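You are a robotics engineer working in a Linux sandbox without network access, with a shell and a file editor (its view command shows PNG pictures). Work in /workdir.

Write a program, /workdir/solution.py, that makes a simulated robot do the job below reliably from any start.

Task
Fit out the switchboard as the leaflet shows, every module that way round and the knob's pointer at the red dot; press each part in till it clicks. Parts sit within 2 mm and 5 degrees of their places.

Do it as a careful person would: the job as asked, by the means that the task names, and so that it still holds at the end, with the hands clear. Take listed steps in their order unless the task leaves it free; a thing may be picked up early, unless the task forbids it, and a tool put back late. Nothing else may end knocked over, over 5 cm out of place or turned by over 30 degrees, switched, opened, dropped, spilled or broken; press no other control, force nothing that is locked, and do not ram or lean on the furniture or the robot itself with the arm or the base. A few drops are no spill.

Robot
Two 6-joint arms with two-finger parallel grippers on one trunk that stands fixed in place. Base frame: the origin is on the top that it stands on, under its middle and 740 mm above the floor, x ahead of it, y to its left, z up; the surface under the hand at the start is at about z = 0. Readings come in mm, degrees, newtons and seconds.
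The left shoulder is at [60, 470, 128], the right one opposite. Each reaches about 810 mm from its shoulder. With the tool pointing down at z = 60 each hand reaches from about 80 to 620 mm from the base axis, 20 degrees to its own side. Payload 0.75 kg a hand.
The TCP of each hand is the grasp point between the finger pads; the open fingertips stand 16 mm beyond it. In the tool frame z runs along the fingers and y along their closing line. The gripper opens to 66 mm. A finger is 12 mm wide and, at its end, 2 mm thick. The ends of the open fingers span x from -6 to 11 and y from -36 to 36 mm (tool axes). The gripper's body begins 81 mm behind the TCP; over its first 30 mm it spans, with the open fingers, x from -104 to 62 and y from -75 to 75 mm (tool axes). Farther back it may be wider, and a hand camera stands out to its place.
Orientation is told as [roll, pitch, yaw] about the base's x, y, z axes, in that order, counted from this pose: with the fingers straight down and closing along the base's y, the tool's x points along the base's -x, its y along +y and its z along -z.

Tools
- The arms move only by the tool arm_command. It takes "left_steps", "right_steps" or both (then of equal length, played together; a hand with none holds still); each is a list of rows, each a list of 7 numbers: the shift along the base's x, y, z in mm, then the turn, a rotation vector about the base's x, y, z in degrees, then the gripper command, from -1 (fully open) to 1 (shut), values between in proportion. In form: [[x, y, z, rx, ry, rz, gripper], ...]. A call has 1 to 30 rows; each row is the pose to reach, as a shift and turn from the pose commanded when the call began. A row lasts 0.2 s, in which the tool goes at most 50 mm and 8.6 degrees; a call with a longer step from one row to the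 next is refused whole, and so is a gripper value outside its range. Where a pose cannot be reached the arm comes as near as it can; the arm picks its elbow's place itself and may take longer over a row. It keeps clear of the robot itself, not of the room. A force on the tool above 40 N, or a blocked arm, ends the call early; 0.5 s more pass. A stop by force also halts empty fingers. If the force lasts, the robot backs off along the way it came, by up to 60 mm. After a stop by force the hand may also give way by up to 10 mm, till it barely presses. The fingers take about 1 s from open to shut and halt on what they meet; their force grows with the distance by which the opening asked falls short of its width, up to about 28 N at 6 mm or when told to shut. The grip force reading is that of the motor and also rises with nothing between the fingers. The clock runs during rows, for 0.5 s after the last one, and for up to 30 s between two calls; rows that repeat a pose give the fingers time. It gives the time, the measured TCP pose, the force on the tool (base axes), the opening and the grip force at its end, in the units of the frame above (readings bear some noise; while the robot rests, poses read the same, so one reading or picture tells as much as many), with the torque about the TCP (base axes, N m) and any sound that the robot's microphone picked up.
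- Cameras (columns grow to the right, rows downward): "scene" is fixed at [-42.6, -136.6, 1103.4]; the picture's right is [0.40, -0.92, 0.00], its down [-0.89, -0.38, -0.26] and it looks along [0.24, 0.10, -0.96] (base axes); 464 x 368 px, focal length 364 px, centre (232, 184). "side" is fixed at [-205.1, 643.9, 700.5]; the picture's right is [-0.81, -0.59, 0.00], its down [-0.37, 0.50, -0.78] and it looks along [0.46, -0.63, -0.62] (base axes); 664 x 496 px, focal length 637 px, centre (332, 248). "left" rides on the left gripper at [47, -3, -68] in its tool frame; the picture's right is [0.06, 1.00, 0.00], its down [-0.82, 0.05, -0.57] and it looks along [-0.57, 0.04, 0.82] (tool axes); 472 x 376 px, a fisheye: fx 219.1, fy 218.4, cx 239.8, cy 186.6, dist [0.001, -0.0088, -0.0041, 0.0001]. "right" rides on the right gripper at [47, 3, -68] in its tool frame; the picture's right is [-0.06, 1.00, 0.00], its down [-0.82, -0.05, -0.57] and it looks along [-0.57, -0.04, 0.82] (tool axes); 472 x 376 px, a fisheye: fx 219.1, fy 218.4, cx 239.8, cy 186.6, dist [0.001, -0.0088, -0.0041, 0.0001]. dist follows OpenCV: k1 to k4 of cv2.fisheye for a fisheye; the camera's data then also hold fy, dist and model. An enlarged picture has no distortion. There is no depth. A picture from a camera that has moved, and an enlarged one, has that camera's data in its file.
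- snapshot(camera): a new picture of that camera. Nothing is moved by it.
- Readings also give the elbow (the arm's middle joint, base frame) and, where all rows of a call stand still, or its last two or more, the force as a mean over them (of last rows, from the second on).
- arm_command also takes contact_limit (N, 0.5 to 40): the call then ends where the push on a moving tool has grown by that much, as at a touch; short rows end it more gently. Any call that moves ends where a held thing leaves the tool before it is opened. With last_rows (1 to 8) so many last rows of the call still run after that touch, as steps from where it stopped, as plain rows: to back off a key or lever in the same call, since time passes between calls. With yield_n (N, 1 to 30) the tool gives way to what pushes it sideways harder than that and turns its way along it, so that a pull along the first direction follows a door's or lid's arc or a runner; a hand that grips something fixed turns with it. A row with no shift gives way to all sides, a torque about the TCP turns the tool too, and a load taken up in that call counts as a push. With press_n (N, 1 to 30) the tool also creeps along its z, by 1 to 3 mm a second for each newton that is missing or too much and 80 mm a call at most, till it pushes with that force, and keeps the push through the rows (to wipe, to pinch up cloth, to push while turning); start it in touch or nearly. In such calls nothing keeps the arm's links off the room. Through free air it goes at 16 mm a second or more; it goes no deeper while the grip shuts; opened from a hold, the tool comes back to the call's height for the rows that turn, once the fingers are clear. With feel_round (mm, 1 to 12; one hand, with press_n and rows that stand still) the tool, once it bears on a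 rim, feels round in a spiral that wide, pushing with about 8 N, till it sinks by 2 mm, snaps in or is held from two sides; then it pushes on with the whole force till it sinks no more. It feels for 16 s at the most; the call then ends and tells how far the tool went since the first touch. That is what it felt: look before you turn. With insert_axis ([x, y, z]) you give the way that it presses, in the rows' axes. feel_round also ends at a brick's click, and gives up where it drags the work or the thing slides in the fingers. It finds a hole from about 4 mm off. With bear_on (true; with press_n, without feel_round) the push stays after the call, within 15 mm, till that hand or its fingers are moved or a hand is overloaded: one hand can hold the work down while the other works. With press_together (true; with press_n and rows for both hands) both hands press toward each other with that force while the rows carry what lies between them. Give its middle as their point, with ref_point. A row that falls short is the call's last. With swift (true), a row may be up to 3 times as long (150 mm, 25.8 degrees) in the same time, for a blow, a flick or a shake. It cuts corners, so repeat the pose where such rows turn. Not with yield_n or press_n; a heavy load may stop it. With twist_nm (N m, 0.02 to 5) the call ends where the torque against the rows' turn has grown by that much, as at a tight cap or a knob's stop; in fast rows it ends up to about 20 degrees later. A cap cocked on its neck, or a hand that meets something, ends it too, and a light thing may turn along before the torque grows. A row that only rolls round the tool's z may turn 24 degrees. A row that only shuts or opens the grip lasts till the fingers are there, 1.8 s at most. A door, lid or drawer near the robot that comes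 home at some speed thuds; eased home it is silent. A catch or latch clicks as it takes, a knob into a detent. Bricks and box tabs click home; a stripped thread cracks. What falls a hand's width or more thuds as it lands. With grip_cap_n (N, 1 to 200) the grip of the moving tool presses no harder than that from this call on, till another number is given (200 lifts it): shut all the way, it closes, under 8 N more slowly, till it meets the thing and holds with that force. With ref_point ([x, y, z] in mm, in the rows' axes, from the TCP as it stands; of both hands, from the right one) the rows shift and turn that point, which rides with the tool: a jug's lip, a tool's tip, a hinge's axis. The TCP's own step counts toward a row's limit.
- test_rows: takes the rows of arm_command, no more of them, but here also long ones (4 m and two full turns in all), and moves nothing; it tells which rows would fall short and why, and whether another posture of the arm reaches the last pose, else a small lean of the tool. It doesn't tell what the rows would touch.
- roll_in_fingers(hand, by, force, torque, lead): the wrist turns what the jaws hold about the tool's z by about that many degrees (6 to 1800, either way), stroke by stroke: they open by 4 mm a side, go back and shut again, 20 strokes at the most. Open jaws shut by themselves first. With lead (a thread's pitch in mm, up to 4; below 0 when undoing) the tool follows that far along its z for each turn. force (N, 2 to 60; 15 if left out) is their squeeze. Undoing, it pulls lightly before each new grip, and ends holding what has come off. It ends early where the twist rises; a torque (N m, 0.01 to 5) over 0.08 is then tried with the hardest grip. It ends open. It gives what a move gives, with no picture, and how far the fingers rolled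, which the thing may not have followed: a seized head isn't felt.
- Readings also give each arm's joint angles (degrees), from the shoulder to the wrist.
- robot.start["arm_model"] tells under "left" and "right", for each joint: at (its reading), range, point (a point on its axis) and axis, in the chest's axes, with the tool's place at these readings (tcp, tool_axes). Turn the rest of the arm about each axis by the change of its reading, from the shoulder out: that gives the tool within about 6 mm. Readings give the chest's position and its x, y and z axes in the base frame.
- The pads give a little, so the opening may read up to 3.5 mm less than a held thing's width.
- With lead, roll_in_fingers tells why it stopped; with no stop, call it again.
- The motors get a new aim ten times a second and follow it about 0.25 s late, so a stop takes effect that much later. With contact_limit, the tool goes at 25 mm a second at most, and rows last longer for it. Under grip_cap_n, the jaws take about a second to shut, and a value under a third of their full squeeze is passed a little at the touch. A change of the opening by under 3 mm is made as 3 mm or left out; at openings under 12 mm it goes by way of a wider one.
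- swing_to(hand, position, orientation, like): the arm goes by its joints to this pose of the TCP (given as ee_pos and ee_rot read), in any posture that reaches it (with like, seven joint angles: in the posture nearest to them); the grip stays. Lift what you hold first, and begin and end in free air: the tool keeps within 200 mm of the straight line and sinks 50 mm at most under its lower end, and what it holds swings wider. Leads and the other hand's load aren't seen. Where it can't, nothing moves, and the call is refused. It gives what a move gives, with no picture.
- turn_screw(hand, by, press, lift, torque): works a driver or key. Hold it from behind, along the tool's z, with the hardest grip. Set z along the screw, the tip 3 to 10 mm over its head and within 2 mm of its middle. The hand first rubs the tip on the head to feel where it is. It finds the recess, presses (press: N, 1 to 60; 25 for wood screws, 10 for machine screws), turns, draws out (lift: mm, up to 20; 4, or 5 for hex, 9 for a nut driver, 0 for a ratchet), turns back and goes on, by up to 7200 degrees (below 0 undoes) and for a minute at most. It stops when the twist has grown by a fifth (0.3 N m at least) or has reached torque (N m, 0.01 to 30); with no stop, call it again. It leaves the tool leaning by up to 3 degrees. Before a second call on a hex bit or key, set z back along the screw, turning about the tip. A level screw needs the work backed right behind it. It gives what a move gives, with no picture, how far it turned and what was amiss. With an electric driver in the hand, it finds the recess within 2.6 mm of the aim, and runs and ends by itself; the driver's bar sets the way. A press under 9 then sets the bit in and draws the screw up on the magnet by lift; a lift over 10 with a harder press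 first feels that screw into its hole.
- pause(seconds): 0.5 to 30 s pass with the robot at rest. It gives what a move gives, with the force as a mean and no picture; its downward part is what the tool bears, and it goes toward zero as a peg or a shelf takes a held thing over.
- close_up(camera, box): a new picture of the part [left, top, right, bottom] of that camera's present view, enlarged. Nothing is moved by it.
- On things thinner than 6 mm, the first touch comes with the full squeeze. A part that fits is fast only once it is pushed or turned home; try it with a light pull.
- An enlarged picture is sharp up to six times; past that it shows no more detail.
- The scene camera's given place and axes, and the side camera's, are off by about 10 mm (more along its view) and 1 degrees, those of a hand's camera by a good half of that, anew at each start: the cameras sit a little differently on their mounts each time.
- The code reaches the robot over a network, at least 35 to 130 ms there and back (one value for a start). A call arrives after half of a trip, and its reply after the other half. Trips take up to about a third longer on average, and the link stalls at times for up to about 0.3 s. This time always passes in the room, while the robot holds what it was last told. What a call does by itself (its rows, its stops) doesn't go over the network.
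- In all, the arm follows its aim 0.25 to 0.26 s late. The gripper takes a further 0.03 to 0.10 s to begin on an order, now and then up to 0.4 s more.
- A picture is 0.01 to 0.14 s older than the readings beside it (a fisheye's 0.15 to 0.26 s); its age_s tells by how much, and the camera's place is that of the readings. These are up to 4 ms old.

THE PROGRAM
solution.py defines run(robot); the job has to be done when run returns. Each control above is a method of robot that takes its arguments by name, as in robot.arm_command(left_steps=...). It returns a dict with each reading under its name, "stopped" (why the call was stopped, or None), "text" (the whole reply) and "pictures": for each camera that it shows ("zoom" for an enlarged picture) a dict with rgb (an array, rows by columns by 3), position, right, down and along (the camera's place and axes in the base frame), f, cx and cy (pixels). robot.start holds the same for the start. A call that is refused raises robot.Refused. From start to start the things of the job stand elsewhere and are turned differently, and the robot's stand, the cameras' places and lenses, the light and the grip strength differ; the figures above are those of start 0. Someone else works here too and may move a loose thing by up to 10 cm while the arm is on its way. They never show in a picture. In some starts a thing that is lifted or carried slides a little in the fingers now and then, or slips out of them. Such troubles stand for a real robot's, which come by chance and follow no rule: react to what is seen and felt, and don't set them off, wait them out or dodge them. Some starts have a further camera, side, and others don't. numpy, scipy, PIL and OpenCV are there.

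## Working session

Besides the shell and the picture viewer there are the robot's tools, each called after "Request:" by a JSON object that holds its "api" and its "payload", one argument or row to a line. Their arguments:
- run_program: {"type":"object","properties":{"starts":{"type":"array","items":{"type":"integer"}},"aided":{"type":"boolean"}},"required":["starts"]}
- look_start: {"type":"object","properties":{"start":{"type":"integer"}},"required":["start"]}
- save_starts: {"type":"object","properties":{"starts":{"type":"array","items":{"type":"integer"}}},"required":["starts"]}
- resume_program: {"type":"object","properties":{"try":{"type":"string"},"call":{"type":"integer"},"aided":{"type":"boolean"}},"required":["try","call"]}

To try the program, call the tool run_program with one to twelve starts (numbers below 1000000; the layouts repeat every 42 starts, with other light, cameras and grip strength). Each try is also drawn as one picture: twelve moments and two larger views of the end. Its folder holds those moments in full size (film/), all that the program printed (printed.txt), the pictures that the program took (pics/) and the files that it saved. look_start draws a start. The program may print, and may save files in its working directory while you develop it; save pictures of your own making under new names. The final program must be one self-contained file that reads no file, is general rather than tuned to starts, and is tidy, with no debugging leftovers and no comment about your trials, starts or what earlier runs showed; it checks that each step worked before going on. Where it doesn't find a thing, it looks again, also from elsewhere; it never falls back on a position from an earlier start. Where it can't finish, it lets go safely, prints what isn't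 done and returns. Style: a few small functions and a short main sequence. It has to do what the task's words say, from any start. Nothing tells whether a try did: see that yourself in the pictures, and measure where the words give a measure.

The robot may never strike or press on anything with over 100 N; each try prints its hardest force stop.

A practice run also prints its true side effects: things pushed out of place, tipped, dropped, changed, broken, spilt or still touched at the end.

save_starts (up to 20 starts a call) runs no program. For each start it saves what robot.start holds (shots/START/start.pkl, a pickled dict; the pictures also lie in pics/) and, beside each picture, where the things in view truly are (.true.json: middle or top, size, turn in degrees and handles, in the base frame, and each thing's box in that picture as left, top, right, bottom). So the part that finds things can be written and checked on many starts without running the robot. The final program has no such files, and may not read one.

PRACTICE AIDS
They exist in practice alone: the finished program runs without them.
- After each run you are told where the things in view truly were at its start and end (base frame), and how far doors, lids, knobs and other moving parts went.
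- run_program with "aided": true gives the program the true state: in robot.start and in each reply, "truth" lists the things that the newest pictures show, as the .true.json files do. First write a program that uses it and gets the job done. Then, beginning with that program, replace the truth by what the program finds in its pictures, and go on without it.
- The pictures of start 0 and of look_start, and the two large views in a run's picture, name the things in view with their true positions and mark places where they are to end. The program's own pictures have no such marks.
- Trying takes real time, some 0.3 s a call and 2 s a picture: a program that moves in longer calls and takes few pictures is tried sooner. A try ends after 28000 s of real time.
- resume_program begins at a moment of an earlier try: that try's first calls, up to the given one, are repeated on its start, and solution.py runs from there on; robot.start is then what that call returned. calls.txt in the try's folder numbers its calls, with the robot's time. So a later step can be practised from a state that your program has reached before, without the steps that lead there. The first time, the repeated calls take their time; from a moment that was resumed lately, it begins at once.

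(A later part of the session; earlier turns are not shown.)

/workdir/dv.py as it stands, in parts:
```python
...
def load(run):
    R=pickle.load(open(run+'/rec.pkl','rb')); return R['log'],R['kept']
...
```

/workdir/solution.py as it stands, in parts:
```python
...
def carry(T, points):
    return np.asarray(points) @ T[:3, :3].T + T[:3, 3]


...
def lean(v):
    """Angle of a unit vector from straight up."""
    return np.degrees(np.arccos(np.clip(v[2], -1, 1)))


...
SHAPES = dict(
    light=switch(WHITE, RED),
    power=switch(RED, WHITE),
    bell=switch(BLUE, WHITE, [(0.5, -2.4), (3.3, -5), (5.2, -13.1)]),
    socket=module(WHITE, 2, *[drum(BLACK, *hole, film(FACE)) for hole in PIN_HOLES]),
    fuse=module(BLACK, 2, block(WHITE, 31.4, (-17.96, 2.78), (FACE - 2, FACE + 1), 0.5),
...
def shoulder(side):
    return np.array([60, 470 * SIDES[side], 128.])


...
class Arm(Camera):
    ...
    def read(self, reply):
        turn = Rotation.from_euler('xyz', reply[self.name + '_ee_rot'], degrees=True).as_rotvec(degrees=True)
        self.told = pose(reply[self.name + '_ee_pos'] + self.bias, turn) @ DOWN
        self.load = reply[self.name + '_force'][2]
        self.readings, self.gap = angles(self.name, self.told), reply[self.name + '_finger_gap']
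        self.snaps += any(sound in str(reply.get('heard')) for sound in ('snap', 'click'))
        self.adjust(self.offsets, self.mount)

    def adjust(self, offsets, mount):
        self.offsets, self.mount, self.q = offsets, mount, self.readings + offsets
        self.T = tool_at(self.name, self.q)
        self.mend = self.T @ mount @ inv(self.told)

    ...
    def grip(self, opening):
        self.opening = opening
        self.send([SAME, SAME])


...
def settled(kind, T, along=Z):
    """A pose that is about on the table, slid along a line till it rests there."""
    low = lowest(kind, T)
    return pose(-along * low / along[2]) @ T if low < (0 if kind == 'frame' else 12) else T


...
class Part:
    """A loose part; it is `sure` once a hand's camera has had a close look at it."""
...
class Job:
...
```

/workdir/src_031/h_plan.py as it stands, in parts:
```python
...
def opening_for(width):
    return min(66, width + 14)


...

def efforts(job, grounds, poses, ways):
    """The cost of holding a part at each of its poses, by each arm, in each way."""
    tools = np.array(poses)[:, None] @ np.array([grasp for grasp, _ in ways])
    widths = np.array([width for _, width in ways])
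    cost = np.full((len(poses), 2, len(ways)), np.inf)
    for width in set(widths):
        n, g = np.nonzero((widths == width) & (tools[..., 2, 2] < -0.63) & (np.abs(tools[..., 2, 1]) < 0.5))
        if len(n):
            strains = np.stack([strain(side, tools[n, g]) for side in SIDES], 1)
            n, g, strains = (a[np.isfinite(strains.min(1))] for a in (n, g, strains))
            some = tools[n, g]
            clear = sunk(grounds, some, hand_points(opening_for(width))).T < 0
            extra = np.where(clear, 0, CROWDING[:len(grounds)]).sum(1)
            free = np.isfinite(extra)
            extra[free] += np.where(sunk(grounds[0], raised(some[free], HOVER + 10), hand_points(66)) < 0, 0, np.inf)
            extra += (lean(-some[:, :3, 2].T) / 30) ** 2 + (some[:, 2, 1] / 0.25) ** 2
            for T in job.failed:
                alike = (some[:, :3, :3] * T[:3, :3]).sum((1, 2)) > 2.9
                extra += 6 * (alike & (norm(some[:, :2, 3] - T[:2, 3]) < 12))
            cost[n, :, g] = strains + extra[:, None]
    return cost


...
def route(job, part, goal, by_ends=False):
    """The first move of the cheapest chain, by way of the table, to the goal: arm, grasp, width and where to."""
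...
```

```bash
cd /workdir; grep -n "def efforts" -A28 src/h_plan.py | grep -n "#dev"; grep -n "def route" -A36 src/h_plan.py | grep "#dev\|by_ends"; grep -n "def approach" -A26 src/j_handle.py
cat > t24.py <<'E'
"""state after set_up of recorded runs -> setups.pkl"""
import sys, pickle, cv2, numpy as np, os, traceback
from multiprocessing import Pool
def one(run):
    cv2.setNumThreads(1)
    L=pickle.load(open(f'runs/{run}/rec.pkl','rb'))['log'][:110]
    src=open(f'runs/{run}/solution.py').read().split('# ---- dev only')[0]
    N=dict(sys=sys,traceback=traceback); exec(src,N)
    class R:
        start=L[0][2]; i=0
        class Refused(Exception): pass
        def __getattr__(s,name):
            def call(**kw):
                R.i+=1; n,k,r=L[R.i]; assert n==name
                r=dict(r); r['pictures']={c:{**p,'rgb':cv2.imdecode(p['rgb'],1)} for c,p in r['pictures'].items()}; return r
            return call
    N['note']=lambda *a:None; N['keep']=lambda **k:None
    j=N['Job'](R()); N['set_up'](j)
    return run,dict(start=L[0][2],box=j.box,leaflet=j.leaflet,bare=j.bare,parts=[(p.kind,p.T) for p in j.parts],arms=[(a.readings,a.offsets,a.mount) for a in j.arms])
if __name__=='__main__':
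    runs='026_start60 026_start85 026_start86 026_start84 023_start74 027_start93 022_start66 027_start94 026_start79 023_start73'.split()
    with Pool(2) as p: pickle.dump(dict(p.map(one,runs,1)),open('setups.pkl','wb'))
E
OMP_NUM_THREADS=1 OPENBLAS_NUM_THREADS=1 timeout 570 python3 t24.py; ls -la setups.pkl
```

```text
114:def route(job, part, goal, by_ends=False):
116-    ways = grasps(part.kind, by_ends)
137-        if by_ends:
140-    note('  route', part.kind, job.arms[a].name, 'cost', start[a, g].round(1), onward[a, g].round(1), 'lean', lean(-tools[g][:3, 2]).round(), 'direct' if finish[a, g] <= onward[a, g] else stops[later[:, a, g].argmin()][:3, 3])  #dev
18:def approach(job, part, place):
19-    """Hover over a part so that it can be taken; gives the first move of its route."""
20-    looker = None
21-    for count in range(12):
22-        try:
23-            arm, grasp, width, stop = route(job, part, job.box @ place)
24-        except Miss:
25-            looker = None if looker else visit(job, part.middle)
26-            if not looker:
27-                raise
28-        else:
29-            T, arm.opening = part.T @ grasp, opening_for(width)
30-            if arm is looker and (apart(arm.T, raised(T, HOVER)) < [25, 12]).all():
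31-                if arm.reaches(arm.straight(T)):
32-                    return arm, grasp, width, stop
33-                note('   refused grasp')  #dev
34-                job.failed += [T, T]
35-                continue
36-            job.failed += [job.goal] * (count > 2)
37-            park(job, arm)
38-            travel(job, arm, raised(T, HOVER))
39-            arm.look()
40-            looker = arm
41-        inspect(job, looker, part)
42-    raise Miss('no way to take it')
43-
44-
-rw-r--r-- 1 agent agent 27493375 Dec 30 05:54 setups.pkl
```

```bash
cd /workdir; python3 - <<'E'
p='src/h_plan.py'; s=open(p).read()
s=s.replace('''def efforts(job, grounds, poses, ways):''','''def cramp(tools, opening):
    """The cost of bringing the fingertips near an arm's foot, which the robot holds them off."""
    corners = np.array([(x, s * opening / 2, 16, 1) for x in (-6, 6) for s in (-1, 1)])
    x, y = (tools @ corners.T)[:, :2].swapaxes(0, 1)
    near = np.hypot(x - shoulder('left')[0], np.abs(y) - shoulder('left')[1]).min(1)
    return (np.maximum(136 - near, 0) / 4) ** 2


def efforts(job, grounds, poses, ways):''')
s=s.replace('''            extra += (lean(-some[:, :3, 2].T) / 30) ** 2 + (some[:, 2, 1] / 0.25) ** 2
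''','''            extra += (lean(-some[:, :3, 2].T) / 30) ** 2 + (some[:, 2, 1] / 0.25) ** 2 + cramp(some, opening_for(width))
''')
open(p,'w').write(s)
p='src/j_handle.py'; s=open(p).read()
s=s.replace('''route(job, part, job.box @ place)
        except Miss:''','''route(job, part, job.box @ place, by_ends=len(job.failed) > 4)
        except Miss:''')
s=s.replace('''            T, arm.opening = part.T @ grasp, opening_for(width)
            if arm is looker''','''            T = part.T @ grasp
            arm.grip(opening_for(width))
            if arm is looker''')
open(p,'w').write(s)
E
sed -i 's/^def route(job, part, goal, by_ends=False):/def route(job, part, goal, by_ends):/' src/h_plan.py
./make.sh final; awk 'length>120' solution.py
cat > t25.py <<'E'
import pickle, numpy as np, sys, importlib.util
np.set_printoptions(precision=1,suppress=True,linewidth=200)
def mod(f):
    sp=importlib.util.spec_from_file_location(f[:-3],f); m=importlib.util.module_from_spec(sp); sp.loader.exec_module(m); return m
old,new=mod('final_031.py'),mod('solution.py')
for run,st in pickle.load(open('setups.pkl','rb')).items():
    for i,(kind,T) in enumerate(st['parts']):
        mid=old.carry(T,old.SHAPES[kind].middle); r=np.hypot(mid[0]-60,abs(mid[1])-470)
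        if r>153 or mid[0]<0: continue
        out=[]
        for m,ends in ((old,False),(new,False),(new,True)):
            class R: start=st['start']
            j=m.Job(R); j.box,j.leaflet,j.bare=st['box'],st['leaflet'],st['bare']
            order=[k for k,_ in m.STEPS]
            P=[m.Part(k,t) for k,t in st['parts']]; part=P[i]
            j.parts=[p for p in P if p is part or order.index(p.kind)>=order.index(kind)]
            for a,(rd,o,mt) in zip(j.arms,st['arms']): a.readings=rd; a.adjust(o,mt)
            place=[pl for k,pl in j.todo if k==kind][0]
            try: arm,g,w,stop=m.route(j,part,j.box@place,ends)
            except m.Miss: out.append('none'); continue
            G=m.settled(kind,T)@g; o=m.opening_for(w)
            tips=m.carry(G,[(x,s*o/2,16) for x in (-6,6) for s in (-1,1)])
            out.append(f"c={np.hypot(tips[:,0]-60,abs(tips[:,1])-470).min():.0f} w={w:.0f} lean={m.lean(-G[:3,2]):.0f}")
        print(run,kind,round(r),round(old.lean(T[:3,2])),out,flush=True)
E
OMP_NUM_THREADS=1 timeout 570 python3 t25.py
```

```text
1604 solution.py
026_start60 power 133 85 ['c=130 w=30 lean=14', 'c=130 w=30 lean=14', 'c=136 w=30 lean=21']
026_start85 light 140 83 ['c=139 w=45 lean=13', 'c=139 w=45 lean=13', 'c=139 w=45 lean=13']
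026_start85 power 128 83 ['c=126 w=45 lean=34', 'c=126 w=45 lean=34', 'c=126 w=45 lean=34']
026_start86 knob 143 2 ['c=135 w=26 lean=13', 'c=135 w=26 lean=13', 'c=135 w=26 lean=13']
026_start84 power 139 1 ['c=127 w=23 lean=15', 'c=127 w=23 lean=15', 'c=144 w=23 lean=8']
026_start84 knob 146 0 ['c=136 w=26 lean=7', 'c=136 w=26 lean=7', 'c=136 w=26 lean=7']
023_start74 socket 148 83 ['c=131 w=45 lean=48', 'c=131 w=45 lean=48', 'c=131 w=45 lean=48']
023_start74 light 142 85 ['c=144 w=30 lean=9', 'c=144 w=30 lean=9', 'c=150 w=30 lean=10']
027_start93 power 141 83 ['c=140 w=30 lean=17', 'c=140 w=30 lean=17', 'c=146 w=30 lean=10']
022_start66 knob 145 0 ['c=140 w=26 lean=7', 'c=140 w=26 lean=7', 'c=140 w=26 lean=7']
027_start94 knob 153 1 ['c=134 w=26 lean=15', 'c=134 w=26 lean=15', 'c=134 w=26 lean=15']
026_start79 power 150 84 ['c=137 w=30 lean=8', 'c=137 w=30 lean=8', 'c=141 w=30 lean=9']
026_start79 knob 149 1 ['c=140 w=26 lean=7', 'c=140 w=26 lean=7', 'c=140 w=26 lean=7']
```

```bash
cd /workdir; cp src_031/h_plan.py src/h_plan.py; sed -i 's/^def route(job, part, goal, by_ends=False):/def route(job, part, goal, by_ends):/' src/h_plan.py; sed -i 's/by_ends=len(job.failed) > 4/by_ends=len(job.failed) > 2/' src/j_handle.py; ./make.sh final; diff final_031.py solution.py; awk 'length>120' solution.py; grep -n "route(" solution.py; python3 -m pyflakes solution.py 2>/dev/null | head
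```

```text
1596 solution.py
873c873
< def route(job, part, goal, by_ends=False):
---
> def route(job, part, goal, by_ends):
1269c1269
<             arm, grasp, width, stop = route(job, part, job.box @ place)
---
>             arm, grasp, width, stop = route(job, part, job.box @ place, by_ends=len(job.failed) > 2)
1275c1275,1276
<             T, arm.opening = part.T @ grasp, opening_for(width)
---
>             T = part.T @ grasp
>             arm.grip(opening_for(width))
873:def route(job, part, goal, by_ends):
898:        return route(job, part, goal, True)
1269:            arm, grasp, width, stop = route(job, part, job.box @ place, by_ends=len(job.failed) > 2)
```

Request:
{"api": "run_program", "payload": {
  "starts": [168,210,211,228,242,224,225,226,229,231,232,233]
}}

```text
start 168: the program ran to its end; ended at 1426 s after 2337 calls; force stops 0; side effects: none; picture: runs/035_start168/film.png
truly, at the start (base frame, mm): switch box middle [201.0, -34.0, 20.0], turned -85.0 degrees; light switch module middle [118.0, -209.0, 15.0], turned -59.0 degrees; light switch module middle [351.0, 18.0, 15.0], turned -84.0 degrees; light switch module middle [134.0, 293.0, 10.0], turned 96.0 degrees; bell push module middle [242.0, -316.0, 10.0], turned -103.0 degrees; light switch module middle [-60.0, 76.0, 10.0], turned -67.0 degrees; light switch module middle [158.0, -288.0, 10.0], turned 132.0 degrees; fan regulator module middle [253.0, 279.0, 20.0], turned 45.0 degrees; fuse module middle [-49.0, -135.0, 15.0], turned -58.0 degrees; power switch module middle [239.0, 169.0, 10.0], turned 12.0 degrees; socket module middle [235.0, -227.0, 15.0], turned -85.0 degrees; power switch module middle [168.0, -383.0, 15.0], turned -72.0 degrees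; socket module middle [165.0, 138.0, 15.0], turned -94.0 degrees; regulator knob middle [60.0, -323.0, 9.0], turned -46.0 degrees; cover frame middle [380.0, 260.0, 9.0], turned -81.0 degrees; cover frame middle [367.0, -331.0, 12.0], turned -104.0 degrees
truly, at the end (base frame, mm): switch box middle [201.0, -34.0, 20.0], turned -85.0 degrees; light switch module middle [234.0, -43.0, 35.0], turned -85.0 degrees; light switch module middle [230.0, 2.0, 35.0], turned -85.0 degrees; light switch module middle [227.0, 47.0, 35.0], turned -86.0 degrees; bell push module middle [232.0, -20.0, 35.0], turned -85.0 degrees; light switch module middle [228.0, 25.0, 35.0], turned -86.0 degrees; light switch module middle [235.0, -65.0, 35.0], turned -86.0 degrees; fan regulator module middle [238.0, -99.0, 40.0], turned -85.0 degrees; fuse module middle [-49.0, -135.0, 15.0], turned -58.0 degrees; power switch module middle [144.0, -5.0, 35.0], turned -85.0 degrees; socket module middle [152.0, -105.0, 35.0], turned -85.0 degrees; power switch module middle [150.0, -72.0, 35.0], turned -85.0 degrees; socket module middle [147.0, -38.0, 35.0], turned -85.0 degrees; regulator knob middle [60.0, -323.0, 9.0], turned -46.0 degrees; cover frame middle [380.0, 260.0, 9.0], turned -81.0 degrees; cover frame middle [367.0, -331.0, 12.0], turned -104.0 degrees
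Not done: fuse, knob, frame, frame

start 210: the program ran to its end; ended at 1305 s after 1112 calls; force stops 0; side effects: none; picture: runs/035_start210/film.png
truly, at the start (base frame, mm): switch box middle [201.0, -34.0, 20.0], turned -85.0 degrees; light switch module middle [118.0, -209.0, 15.0], turned -59.0 degrees; light switch module middle [351.0, 18.0, 15.0], turned -84.0 degrees; light switch module middle [134.0, 293.0, 10.0], turned 96.0 degrees; bell push module middle [242.0, -316.0, 10.0], turned -103.0 degrees; light switch module middle [-60.0, 76.0, 10.0], turned -67.0 degrees; light switch module middle [158.0, -288.0, 10.0], turned 132.0 degrees; fan regulator module middle [253.0, 279.0, 20.0], turned 45.0 degrees; fuse module middle [-49.0, -135.0, 15.0], turned -58.0 degrees; power switch module middle [239.0, 169.0, 10.0], turned 12.0 degrees; socket module middle [235.0, -227.0, 15.0], turned -85.0 degrees; power switch module middle [168.0, -383.0, 15.0], turned -72.0 degrees; socket module middle [165.0, 138.0, 15.0], turned -94.0 degrees; regulator knob middle [60.0, -323.0, 9.0], turned -46.0 degrees; cover frame middle [380.0, 260.0, 9.0], turned -81.0 degrees; cover frame middle [367.0, -331.0, 12.0], turned -104.0 degrees
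truly, at the end (base frame, mm): switch box middle [201.0, -35.0, 20.0], turned -85.0 degrees; light switch module middle [234.0, -43.0, 35.0], turned -85.0 degrees; light switch module middle [230.0, 2.0, 35.0], turned -85.0 degrees; light switch module middle [226.0, 47.0, 35.0], turned -85.0 degrees; bell push module middle [232.0, -21.0, 35.0], turned -85.0 degrees; light switch module middle [228.0, 24.0, 35.0], turned -85.0 degrees; light switch module middle [236.0, -66.0, 35.0], turned -85.0 degrees; fan regulator module middle [238.0, -99.0, 40.0], turned -85.0 degrees; fuse module middle [141.0, 28.0, 35.0], turned -85.0 degrees; power switch module middle [144.0, -6.0, 35.0], turned -85.0 degrees; socket module middle [153.0, -106.0, 35.0], turned -85.0 degrees; power switch module middle [150.0, -73.0, 35.0], turned -85.0 degrees; socket module middle [147.0, -39.0, 35.0], turned -85.0 degrees; regulator knob middle [238.0, -99.0, 58.0], turned -84.0 degrees; cover frame middle [233.0, -32.0, 44.0], turned -85.0 degrees; cover frame middle [147.0, -39.0, 44.0], turned -85.0 degrees

start 211: the program ran to its end; ended at 1442 s after 724 calls; force stops 0; side effects: none; picture: runs/035_start211/film.png
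truly, at the start (base frame, mm): switch box middle [291.0, -135.0, 20.0], turned -83.0 degrees; light switch module middle [172.0, -379.0, 10.0], turned -128.0 degrees; light switch module middle [476.0, -47.0, 10.0], turned -105.0 degrees; light switch module middle [77.0, 114.0, 10.0], turned 59.0 degrees; bell push module middle [306.0, -456.0, 10.0], turned -147.0 degrees; light switch module middle [86.0, -78.0, 10.0], turned 82.0 degrees; light switch module middle [254.0, -369.0, 10.0], turned 152.0 degrees; fan regulator module middle [337.0, 171.0, 20.0], turned -93.0 degrees; fuse module middle [51.0, -278.0, 15.0], turned 39.0 degrees; power switch module middle [310.0, 46.0, 10.0], turned 19.0 degrees; socket module middle [349.0, -334.0, 15.0], turned -90.0 degrees; power switch module middle [192.0, -496.0, 10.0], turned 156.0 degrees; socket module middle [208.0, 60.0, 15.0], turned 78.0 degrees; regulator knob middle [343.0, -519.0, 9.0], turned -16.0 degrees; cover frame middle [442.0, 141.0, 12.0], turned -87.0 degrees; cover frame middle [515.0, -448.0, 8.0], turned -118.0 degrees
truly, at the end (base frame, mm): switch box middle [291.0, -136.0, 20.0], turned -83.0 degrees; light switch module middle [172.0, -379.0, 10.0], turned -128.0 degrees; light switch module middle [428.0, -58.0, 15.0], turned 90.0 degrees; light switch module middle [313.0, -54.0, 35.0], turned -83.0 degrees; bell push module middle [306.0, -456.0, 10.0], turned -147.0 degrees; light switch module middle [86.0, -78.0, 10.0], turned 82.0 degrees; light switch module middle [254.0, -369.0, 10.0], turned 152.0 degrees; fan regulator module middle [337.0, 171.0, 20.0], turned -93.0 degrees; fuse module middle [51.0, -278.0, 15.0], turned 39.0 degrees; power switch module middle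 [310.0, 46.0, 10.0], turned 19.0 degrees; socket module middle [349.0, -334.0, 15.0], turned -90.0 degrees; power switch module middle [192.0, -496.0, 10.0], turned 156.0 degrees; socket module middle [208.0, 60.0, 15.0], turned 78.0 degrees; regulator knob middle [343.0, -519.0, 9.0], turned -16.0 degrees; cover frame middle [442.0, 141.0, 12.0], turned -87.0 degrees; cover frame middle [515.0, -448.0, 8.0], turned -118.0 degrees
Not done: light, light, light, light, regulator, bell, socket, socket, power, power, fuse, knob, frame, frame

start 228: the program ran to its end; ended at 1314 s after 1039 calls; force stops 0; side effects: none; picture: runs/035_start228/film.png
truly, at the start (base frame, mm): switch box middle [305.0, -51.0, 20.0], turned -90.0 degrees; light switch module middle [211.0, -238.0, 10.0], turned -47.0 degrees; light switch module middle [453.0, 30.0, 10.0], turned 4.0 degrees; light switch module middle [209.0, 339.0, 10.0], turned -146.0 degrees; bell push module middle [351.0, -362.0, 10.0], turned 137.0 degrees; light switch module middle [183.0, 155.0, 10.0], turned 76.0 degrees; light switch module middle [271.0, -360.0, 10.0], turned -63.0 degrees; fan regulator module middle [352.0, 215.0, 20.0], turned 104.0 degrees; fuse module middle [48.0, -156.0, 15.0], turned -136.0 degrees; power switch module middle [280.0, 273.0, 10.0], turned 85.0 degrees; socket module middle [338.0, -235.0, 15.0], turned 127.0 degrees; power switch module middle [179.0, -412.0, 10.0], turned -84.0 degrees; socket module middle [113.0, 44.0, 15.0], turned 103.0 degrees; regulator knob middle [286.0, -436.0, 9.0], turned -35.0 degrees; cover frame middle [439.0, 221.0, 12.0], turned -90.0 degrees; cover frame middle [440.0, -340.0, 12.0], turned -90.0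 degrees
truly, at the end (base frame, mm): switch box middle [304.0, -50.0, 20.0], turned -90.0 degrees; light switch module middle [336.0, -61.0, 35.0], turned -90.0 degrees; light switch module middle [336.0, -16.0, 35.0], turned -90.0 degrees; light switch module middle [336.0, 29.0, 35.0], turned -90.0 degrees; bell push module middle [336.0, -38.0, 35.0], turned -90.0 degrees; light switch module middle [336.0, 7.0, 35.0], turned -90.0 degrees; light switch module middle [336.0, -83.0, 35.0], turned -89.0 degrees; fan regulator module middle [337.0, -117.0, 40.0], turned -89.0 degrees; fuse module middle [250.0, 18.0, 35.0], turned -90.0 degrees; power switch module middle [250.0, -16.0, 35.0], turned -89.0 degrees; socket module middle [251.0, -117.0, 35.0], turned -90.0 degrees; power switch module middle [251.0, -84.0, 35.0], turned -90.0 degrees; socket module middle [250.0, -50.0, 35.0], turned -90.0 degrees; regulator knob middle [337.0, -117.0, 58.0], turned -90.0 degrees; cover frame middle [336.0, -49.0, 44.0], turned -90.0 degrees; cover frame middle [250.0, -50.0, 44.0], turned -89.0 degrees

start 242: the program ran to its end; ended at 1249 s after 980 calls; force stops 0; side effects: none; picture: runs/035_start242/film.png
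truly, at the start (base frame, mm): switch box middle [332.0, 33.0, 20.0], turned 98.0 degrees; light switch module middle [109.0, -157.0, 10.0], turned 171.0 degrees; light switch module middle [379.0, 227.0, 15.0], turned -80.0 degrees; light switch module middle [117.0, 335.0, 10.0], turned 153.0 degrees; bell push module middle [227.0, -192.0, 15.0], turned -115.0 degrees; light switch module middle [264.0, 210.0, 10.0], turned -83.0 degrees; light switch module middle [144.0, -353.0, 10.0], turned -46.0 degrees; fan regulator module middle [307.0, 334.0, 20.0], turned 110.0 degrees; fuse module middle [40.0, -114.0, 15.0], turned 94.0 degrees; power switch module middle [230.0, 364.0, 15.0], turned -89.0 degrees; socket module middle [301.0, -166.0, 15.0], turned -74.0 degrees; power switch module middle [274.0, -306.0, 10.0], turned -110.0 degrees; socket module middle [193.0, 229.0, 15.0], turned 1.0 degrees; regulator knob middle [319.0, -406.0, 9.0], turned 167.0 degrees; cover frame middle [430.0, 365.0, 9.0], turned -85.0 degrees; cover frame middle [396.0, -220.0, 12.0], turned -88.0 degrees
truly, at the end (base frame, mm): switch box middle [332.0, 33.0, 20.0], turned 98.0 degrees; light switch module middle [309.0, -28.0, 35.0], turned 98.0 degrees; light switch module middle [299.0, 39.0, 35.0], turned 98.0 degrees; light switch module middle [296.0, 61.0, 35.0], turned 98.0 degrees; bell push module middle [302.0, 17.0, 35.0], turned 98.0 degrees; light switch module middle [306.0, -5.0, 35.0], turned 98.0 degrees; light switch module middle [312.0, -50.0, 35.0], turned 98.0 degrees; fan regulator module middle [291.0, 95.0, 40.0], turned 98.0 degrees; fuse module middle [395.0, -26.0, 35.0], turned 98.0 degrees; power switch module middle [381.0, 74.0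, 35.0], turned 98.0 degrees; socket module middle [386.0, 40.0, 35.0], turned 98.0 degrees; power switch module middle [391.0, 7.0, 35.0], turned 98.0 degrees; socket module middle [376.0, 107.0, 35.0], turned 98.0 degrees; regulator knob middle [291.0, 95.0, 58.0], turned 98.0 degrees; cover frame middle [386.0, 40.0, 44.0], turned -82.0 degrees; cover frame middle [300.0, 28.0, 44.0], turned -81.0 degrees

start 224: the program ran to its end; ended at 1325 s after 1025 calls; force stops 0; side effects: none; picture: runs/035_start224/film.png
truly, at the start (base frame, mm): switch box middle [328.0, 44.0, 20.0], turned -119.0 degrees; light switch module middle [196.0, -175.0, 10.0], turned 0.0 degrees; light switch module middle [372.0, 274.0, 15.0], turned -89.0 degrees; light switch module middle [173.0, 343.0, 10.0], turned -139.0 degrees; bell push module middle [283.0, -153.0, 10.0], turned -170.0 degrees; light switch module middle [108.0, 59.0, 10.0], turned 37.0 degrees; light switch module middle [317.0, -289.0, 10.0], turned -33.0 degrees; fan regulator module middle [339.0, 346.0, 20.0], turned 147.0 degrees; fuse module middle [118.0, -130.0, 15.0], turned -107.0 degrees; power switch module middle [250.0, 360.0, 15.0], turned -112.0 degrees; socket module middle [354.0, -174.0, 15.0], turned 57.0 degrees; power switch module middle [93.0, -291.0, 10.0], turned 146.0 degrees; socket module middle [259.0, 256.0, 15.0], turned -132.0 degrees; regulator knob middle [358.0, -427.0, 9.0], turned 35.0 degrees; cover frame middle [442.0, 320.0, 12.0], turned -90.0 degrees; cover frame middle [449.0, -260.0, 12.0], turned -81.0 degrees
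truly, at the end (base frame, mm): switch box middle [329.0, 43.0, 20.0], turned -119.0 degrees; light switch module middle [351.0, 17.0, 35.0], turned -120.0 degrees; light switch module middle [384.0, 76.0, 35.0], turned -119.0 degrees; light switch module middle [395.0, 96.0, 35.0], turned -119.0 degrees; bell push module middle [362.0, 37.0, 36.0], turned -119.0 degrees; light switch module middle [373.0, 57.0, 35.0], turned -119.0 degrees; light switch module middle [340.0, -2.0, 35.0], turned -119.0 degrees; fan regulator module middle [324.0, -32.0, 40.0], turned -119.0 degrees; fuse module middle [315.0, 128.0, 35.0], turned -119.0 degrees; power switch module middle [299.0, 99.0, 35.0], turned -119.0 degrees; socket module middle [249.0, 11.0, 35.0], turned -119.0 degrees; power switch module middle [265.0, 40.0, 35.0], turned -119.0 degrees; socket module middle [282.0, 69.0, 35.0], turned -119.0 degrees; regulator knob middle [324.0, -32.0, 58.0], turned -119.0 degrees; cover frame middle [282.0, 69.0, 44.0], turned -119.0 degrees; cover frame middle [357.0, 27.0, 44.0], turned -119.0 degrees

start 225: the program ran to its end; ended at 1241 s after 972 calls; force stops 0; side effects: none; picture: runs/035_start225/film.png
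truly, at the start (base frame, mm): switch box middle [288.0, 34.0, 20.0], turned 157.0 degrees; light switch module middle [218.0, -178.0, 10.0], turned 22.0 degrees; light switch module middle [286.0, 221.0, 10.0], turned -13.0 degrees; light switch module middle [49.0, 186.0, 10.0], turned -150.0 degrees; bell push module middle [357.0, -266.0, 10.0], turned 94.0 degrees; light switch module middle [128.0, 245.0, 10.0], turned 104.0 degrees; light switch module middle [190.0, -257.0, 10.0], turned -101.0 degrees; fan regulator module middle [351.0, 353.0, 20.0], turned 58.0 degrees; fuse module middle [33.0, -120.0, 15.0], turned -128.0 degrees; power switch module middle [276.0, 384.0, 10.0], turned -28.0 degrees; socket module middle [342.0, -153.0, 15.0], turned -87.0 degrees; power switch module middle [171.0, -331.0, 10.0], turned 83.0 degrees; socket module middle [212.0, 247.0, 15.0], turned 97.0 degrees; regulator knob middle [266.0, -424.0, 9.0], turned -8.0 degrees; cover frame middle [440.0, 333.0, 12.0], turned -84.0 degrees; cover frame middle [445.0, -250.0, 12.0], turned -95.0 degrees
truly, at the end (base frame, mm): switch box middle [288.0, 33.0, 20.0], turned 157.0 degrees; light switch module middle [327.0, -18.0, 35.0], turned 157.0 degrees; light switch module middle [265.0, 8.0, 35.0], turned 157.0 degrees; light switch module middle [307.0, -9.0, 35.0], turned 157.0 degrees; bell push module middle [286.0, 0.0, 35.0], turned 157.0 degrees; light switch module middle [244.0, 17.0, 35.0], turned 157.0 degrees; light switch module middle [348.0, -26.0, 35.0], turned 157.0 degrees; fan regulator module middle [213.0, 30.0, 40.0], turned 158.0 degrees; fuse module middle [371.0, 57.0, 35.0], turned 157.0 degrees; power switch module middle [277.0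, 96.0, 35.0], turned 157.0 degrees; socket module middle [309.0, 83.0, 35.0], turned 157.0 degrees; power switch module middle [340.0, 71.0, 35.0], turned 157.0 degrees; socket module middle [246.0, 109.0, 35.0], turned 157.0 degrees; regulator knob middle [213.0, 30.0, 58.0], turned 157.0 degrees; cover frame middle [309.0, 83.0, 44.0], turned -23.0 degrees; cover frame middle [275.0, 4.0, 44.0], turned -23.0 degrees

start 226: the program ran to its end; ended at 1090 s after 911 calls; force stops 0; side effects: none; picture: runs/035_start226/film.png
truly, at the start (base frame, mm): switch box middle [308.0, -4.0, 20.0], turned 111.0 degrees; light switch module middle [195.0, -203.0, 15.0], turned -91.0 degrees; light switch module middle [238.0, 259.0, 10.0], turned -99.0 degrees; light switch module middle [235.0, 418.0, 10.0], turned 152.0 degrees; bell push module middle [314.0, -274.0, 15.0], turned -111.0 degrees; light switch module middle [129.0, 49.0, 10.0], turned 37.0 degrees; light switch module middle [302.0, -329.0, 10.0], turned 109.0 degrees; fan regulator module middle [197.0, 348.0, 20.0], turned 73.0 degrees; fuse module middle [75.0, -111.0, 15.0], turned -22.0 degrees; power switch module middle [111.0, 160.0, 10.0], turned 95.0 degrees; socket module middle [286.0, -198.0, 15.0], turned -180.0 degrees; power switch module middle [132.0, -325.0, 10.0], turned 142.0 degrees; socket module middle [205.0, 184.0, 15.0], turned -87.0 degrees; regulator knob middle [292.0, -464.0, 9.0], turned -14.0 degrees; cover frame middle [386.0, 272.0, 12.0], turned -82.0 degrees; cover frame middle [420.0, -317.0, 10.0], turned -94.0 degrees
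truly, at the end (base frame, mm): switch box middle [308.0, -4.0, 20.0], turned 111.0 degrees; light switch module middle [299.0, -68.0, 35.0], turned 111.0 degrees; light switch module middle [274.0, -5.0, 35.0], turned 111.0 degrees; light switch module middle [266.0, 16.0, 35.0], turned 111.0 degrees; bell push module middle [282.0, -26.0, 35.0], turned 111.0 degrees; light switch module middle [291.0, -47.0, 35.0], turned 111.0 degrees; light switch module middle [307.0, -89.0, 35.0], turned 111.0 degrees; fan regulator module middle [254.0, 47.0, 40.0], turned 111.0 degrees; fuse module middle [383.0, -48.0, 35.0], turned 111.0 degrees; power switch module middle [346.0, 47.0, 35.0], turned 111.0 degrees; socket module middle [359.0, 15.0, 35.0], turned 111.0 degrees; power switch module middle [371.0, -16.0, 35.0], turned 111.0 degrees; socket module middle [334.0, 78.0, 35.0], turned 111.0 degrees; regulator knob middle [254.0, 47.0, 58.0], turned 111.0 degrees; cover frame middle [359.0, 15.0, 44.0], turned -68.0 degrees; cover frame middle [278.0, -16.0, 44.0], turned -69.0 degrees

start 229: the program ran to its end; ended at 1211 s after 980 calls; force stops 0; side effects: none; picture: runs/035_start229/film.png
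truly, at the start (base frame, mm): switch box middle [266.0, 31.0, 20.0], turned -96.0 degrees; light switch module middle [266.0, -157.0, 15.0], turned -100.0 degrees; light switch module middle [433.0, 175.0, 10.0], turned -104.0 degrees; light switch module middle [-3.0, 159.0, 10.0], turned -124.0 degrees; bell push module middle [298.0, -286.0, 10.0], turned -168.0 degrees; light switch module middle [147.0, 194.0, 10.0], turned -99.0 degrees; light switch module middle [269.0, -214.0, 10.0], turned -174.0 degrees; fan regulator module middle [364.0, 398.0, 20.0], turned 13.0 degrees; fuse module middle [136.0, -198.0, 15.0], turned 25.0 degrees; power switch module middle [173.0, 264.0, 10.0], turned 91.0 degrees; socket module middle [345.0, -170.0, 15.0], turned 150.0 degrees; power switch module middle [135.0, -279.0, 10.0], turned 125.0 degrees; socket module middle [287.0, 280.0, 15.0], turned -106.0 degrees; regulator knob middle [364.0, -243.0, 9.0], turned -61.0 degrees; cover frame middle [453.0, 328.0, 12.0], turned -84.0 degrees; cover frame middle [432.0, -262.0, 12.0], turned -92.0 degrees
truly, at the end (base frame, mm): switch box middle [266.0, 30.0, 20.0], turned -96.0 degrees; light switch module middle [297.0, 16.0, 35.0], turned -96.0 degrees; light switch module middle [304.0, 83.0, 35.0], turned -96.0 degrees; light switch module middle [302.0, 61.0, 35.0], turned -96.0 degrees; bell push module middle [299.0, 38.0, 35.0], turned -96.0 degrees; light switch module middle [307.0, 105.0, 35.0], turned -96.0 degrees; light switch module middle [294.0, -7.0, 35.0], turned -96.0 degrees; fan regulator module middle [291.0, -40.0, 40.0], turned -96.0 degrees; fuse module middle [220.0, 103.0, 35.0], turned -96.0 degrees; power switch module middle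 [216.0, 70.0, 35.0], turned -96.0 degrees; socket module middle [205.0, -31.0, 35.0], turned -96.0 degrees; power switch module middle [209.0, 3.0, 35.0], turned -96.0 degrees; socket module middle [213.0, 36.0, 35.0], turned -96.0 degrees; regulator knob middle [291.0, -40.0, 58.0], turned -97.0 degrees; cover frame middle [213.0, 36.0, 44.0], turned -96.0 degrees; cover frame middle [298.0, 27.0, 44.0], turned -96.0 degrees

start 231: the program ran to its end; ended at 1152 s after 936 calls; force stops 0; side effects: none; picture: runs/035_start231/film.png
truly, at the start (base frame, mm): switch box middle [308.0, 26.0, 20.0], turned -3.0 degrees; light switch module middle [165.0, -200.0, 10.0], turned -57.0 degrees; light switch module middle [309.0, 232.0, 15.0], turned -105.0 degrees; light switch module middle [165.0, 306.0, 10.0], turned -164.0 degrees; bell push module middle [303.0, -229.0, 10.0], turned 3.0 degrees; light switch module middle [105.0, 27.0, 10.0], turned 177.0 degrees; light switch module middle [248.0, -326.0, 10.0], turned 167.0 degrees; fan regulator module middle [262.0, 320.0, 20.0], turned 44.0 degrees; fuse module middle [60.0, -164.0, 15.0], turned 112.0 degrees; power switch module middle [118.0, 227.0, 10.0], turned 157.0 degrees; socket module middle [291.0, -132.0, 15.0], turned 124.0 degrees; power switch module middle [-1.0, -289.0, 10.0], turned 112.0 degrees; socket module middle [231.0, 173.0, 15.0], turned -82.0 degrees; regulator knob middle [284.0, -427.0, 9.0], turned -174.0 degrees; cover frame middle [405.0, 279.0, 12.0], turned -103.0 degrees; cover frame middle [408.0, -301.0, 12.0], turned -72.0 degrees
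truly, at the end (base frame, mm): switch box middle [308.0, 26.0, 20.0], turned -3.0 degrees; light switch module middle [321.0, 57.0, 35.0], turned -3.0 degrees; light switch module middle [254.0, 61.0, 35.0], turned -3.0 degrees; light switch module middle [231.0, 62.0, 35.0], turned -3.0 degrees; bell push module middle [299.0, 59.0, 35.0], turned -3.0 degrees; light switch module middle [276.0, 60.0, 35.0], turned -3.0 degrees; light switch module middle [344.0, 56.0, 35.0], turned -3.0 degrees; fan regulator module middle [378.0, 54.0, 40.0], turned -3.0 degrees; fuse module middle [238.0, -24.0, 35.0], turned -3.0 degrees; power switch module middle [272.0, -26.0, 35.0], turned -3.0 degrees; socket module middle [373.0, -32.0, 35.0], turned -3.0 degrees; power switch module middle [339.0, -29.0, 35.0], turned -3.0 degrees; socket module middle [305.0, -28.0, 35.0], turned -3.0 degrees; regulator knob middle [378.0, 54.0, 58.0], turned -4.0 degrees; cover frame middle [310.0, 58.0, 44.0], turned 177.0 degrees; cover frame middle [305.0, -28.0, 44.0], turned -3.0 degrees

start 232: the program ran to its end; ended at 1127 s after 911 calls; force stops 0; side effects: none; picture: runs/035_start232/film.png
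truly, at the start (base frame, mm): switch box middle [319.0, -54.0, 20.0], turned -91.0 degrees; light switch module middle [184.0, -225.0, 15.0], turned -86.0 degrees; light switch module middle [320.0, 150.0, 15.0], turned -79.0 degrees; light switch module middle [152.0, 272.0, 10.0], turned 77.0 degrees; bell push module middle [341.0, -341.0, 10.0], turned -35.0 degrees; light switch module middle [53.0, 132.0, 10.0], turned 47.0 degrees; light switch module middle [204.0, -314.0, 15.0], turned -90.0 degrees; fan regulator module middle [271.0, 233.0, 20.0], turned 35.0 degrees; fuse module middle [61.0, -128.0, 15.0], turned -60.0 degrees; power switch module middle [183.0, 328.0, 10.0], turned -91.0 degrees; socket module middle [353.0, -243.0, 15.0], turned 1.0 degrees; power switch module middle [198.0, -380.0, 10.0], turned 143.0 degrees; socket module middle [163.0, 5.0, 15.0], turned 117.0 degrees; regulator knob middle [335.0, -410.0, 9.0], turned -71.0 degrees; cover frame middle [429.0, 227.0, 12.0], turned -82.0 degrees; cover frame middle [499.0, -327.0, 8.0], turned -97.0 degrees
truly, at the end (base frame, mm): switch box middle [319.0, -54.0, 20.0], turned -90.0 degrees; light switch module middle [351.0, -66.0, 35.0], turned -90.0 degrees; light switch module middle [351.0, 1.0, 35.0], turned -90.0 degrees; light switch module middle [352.0, 24.0, 35.0], turned -90.0 degrees; bell push module middle [351.0, -44.0, 35.0], turned -90.0 degrees; light switch module middle [351.0, -21.0, 35.0], turned -90.0 degrees; light switch module middle [351.0, -89.0, 36.0], turned -91.0 degrees; fan regulator module middle [351.0, -122.0, 40.0], turned -90.0 degrees; fuse module middle [266.0, 13.0, 35.0], turned -90.0 degrees; power switch module middle [266.0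, -20.0, 35.0], turned -90.0 degrees; socket module middle [265.0, -122.0, 35.0], turned -90.0 degrees; power switch module middle [265.0, -88.0, 35.0], turned -90.0 degrees; socket module middle [265.0, -54.0, 35.0], turned -90.0 degrees; regulator knob middle [351.0, -122.0, 58.0], turned -90.0 degrees; cover frame middle [265.0, -54.0, 44.0], turned -90.0 degrees; cover frame middle [351.0, -55.0, 44.0], turned -91.0 degrees

start 233: the program ran to its end; ended at 1384 s after 1094 calls; force stops 0; side effects: none; picture: runs/035_start233/film.png
truly, at the start (base frame, mm): switch box middle [304.0, 57.0, 20.0], turned -80.0 degrees; light switch module middle [219.0, -175.0, 10.0], turned -160.0 degrees; light switch module middle [328.0, 244.0, 10.0], turned 45.0 degrees; light switch module middle [31.0, 212.0, 10.0], turned 138.0 degrees; bell push module middle [367.0, -272.0, 10.0], turned -3.0 degrees; light switch module middle [140.0, 135.0, 10.0], turned -106.0 degrees; light switch module middle [175.0, -287.0, 10.0], turned 93.0 degrees; fan regulator module middle [342.0, 326.0, 20.0], turned -110.0 degrees; fuse module middle [107.0, -28.0, 15.0], turned -102.0 degrees; power switch module middle [175.0, 324.0, 10.0], turned 90.0 degrees; socket module middle [316.0, -160.0, 15.0], turned -178.0 degrees; power switch module middle [48.0, -144.0, 10.0], turned -113.0 degrees; socket module middle [200.0, 242.0, 15.0], turned 142.0 degrees; regulator knob middle [351.0, -373.0, 9.0], turned -53.0 degrees; cover frame middle [453.0, 346.0, 12.0], turned -96.0 degrees; cover frame middle [447.0, -249.0, 12.0], turned -81.0 degrees
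truly, at the end (base frame, mm): switch box middle [339.0, 0.0, 20.0], turned -79.0 degrees; light switch module middle [377.0, -27.0, 35.0], turned -79.0 degrees; light switch module middle [356.0, 84.0, 35.0], turned -79.0 degrees; light switch module middle [360.0, 61.0, 35.0], turned -79.0 degrees; bell push module middle [368.0, 17.0, 35.0], turned -79.0 degrees; light switch module middle [364.0, 39.0, 35.0], turned -79.0 degrees; light switch module middle [372.0, -5.0, 35.0], turned -79.0 degrees; fan regulator module middle [383.0, -60.0, 40.0], turned -79.0 degrees; fuse module middle [273.0, 56.0, 35.0], turned -79.0 degrees; power switch module middle [280.0, 23.0, 35.0], turned -79.0 degrees; socket module middle [299.0, -76.0, 35.0], turned -79.0 degrees; power switch module middle [292.0, -43.0, 35.0], turned -79.0 degrees; socket module middle [286.0, -10.0, 35.0], turned -79.0 degrees; regulator knob middle [383.0, -60.0, 58.0], turned -79.0 degrees; cover frame middle [370.0, 6.0, 44.0], turned -79.0 degrees; cover frame middle [286.0, -10.0, 44.0], turned -79.0 degrees
```

```bash
cd /workdir; for d in runs/035_*; do cp solution.py $d/; done; cp solution.py final_035.py; rm -rf src_035; cp -r src src_035
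seq_(){ awk '{k=$4; if(k!=p){if(p!="")printf "%s%d@%d ", substr(p,1,1), n, s; n=0; s=$1}; n++; p=k}' runs/$1/calls.txt | tr ' ' '\n' | awk -F@ -v a=$2 -v b=$3 '$2>a && $2<b' | sed 's/@.*//' | tr '\n' ' ' | cut -c1-1100; echo; }; seq_ 035_start211 120 420; seq_ 035_start168 820 1500
```

```text
t1 a1 s1 c1 t1 a6 t1 a1 s1 c1 a1 t1 a5 t1 a2 s1 c1 t1 a6 t1 a2 t1 a2 s1 c1 a1 t1 a2 s1 c1 s1 c3 a1 t1 a1 s1 c1 a1 t1 a1 s1 c1 s1 c2 a1 t1 a2 s1 c1 a1 t1 a2 s1 c1 s1 c2 a1 t1 a1 s1 c1 a1 t1 a1 s1 c1 s1 c2 a1 t1 a1 s1 c2 a1 t1 a5 t1 a1 s1 c1 a1 s1 c1 a1 s1 c1 a1 s1 c1 a1 s1 c1 a1 s1 c1 a14 s1 c1 a1 t1 a1 s1 c1 a1 t1 a1 t1 a1 s1 c1 a1 t1 a1 s1 c1 s1 c2 a1 t1 a1 s1 c1 a1 t1 a1 t1 a1 s1 c1 a1 t1 a1 s1 c1 s1 c2 a1 t1 a1 s1 c1 a1 t1 a1 t1 a2 s1 c1 a1 t1 a2 s1 c1 s1 c2 a1 t1 a1 s1 c1 a1 t1 a1 t1 a1 s1 c1 a1 t1 a1 s1 c1 s1 c2 a1 t1 a1 s1 c1 a1 t1 a1 t1 a1 s1 c1 a1 t1 a1 s1 c1 s1 c2 a1 t1 a1 s1 c1 a1 t1 a1 t1 a2 s1 c1 a1 t1 a2 s1 c1 s1 c15 a1 t1 a1 s1 c1 a1 t1 a1 t1 a1 s1 c1 a1 t1 a1 s1 c1 s1 c2 

s1 c3 a1 t123 s1 c1 s1 c1 s1 c5 a1 t7 a3 t1 a1 s1 c1 s1 c3 a1 t1 a1 s1 c2 a1 t1 a5 t1 a1 s1 c1 a2 t1 a1 s1 c1 s1 c3 t1 a1 s1 c2 t1 a6 t1 a1 s1 c1 a1 t1 a5 t1 a1 s1 c1 a1 s1 c1 a1 s1 c1 a1 s1 c1 a1 s1 c1 a14 s1 c1 a1 t1 a2 s1 c1 a1 t1 a2 s1 c1 s1 c4 a1 t1 a1 s1 c1 a1 t1 a1 s1 c1 s1 c4 a1 t1 a2 s1 c1 a1 t1 a2 s1 c1 s1 c4 s1 c4 a1 t1 a1 s1 c1 a1 t1 a1 s1 c1 s1 c5 s1 c4 t5 a2 t25 a1 t25 a1 t25 a1 t25 a1 t25 a1 t25 a1 t25 a1 t25 a1 t25 a1 t25 a1 t25 a1 t25 a1 t25 a1 t25 
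```

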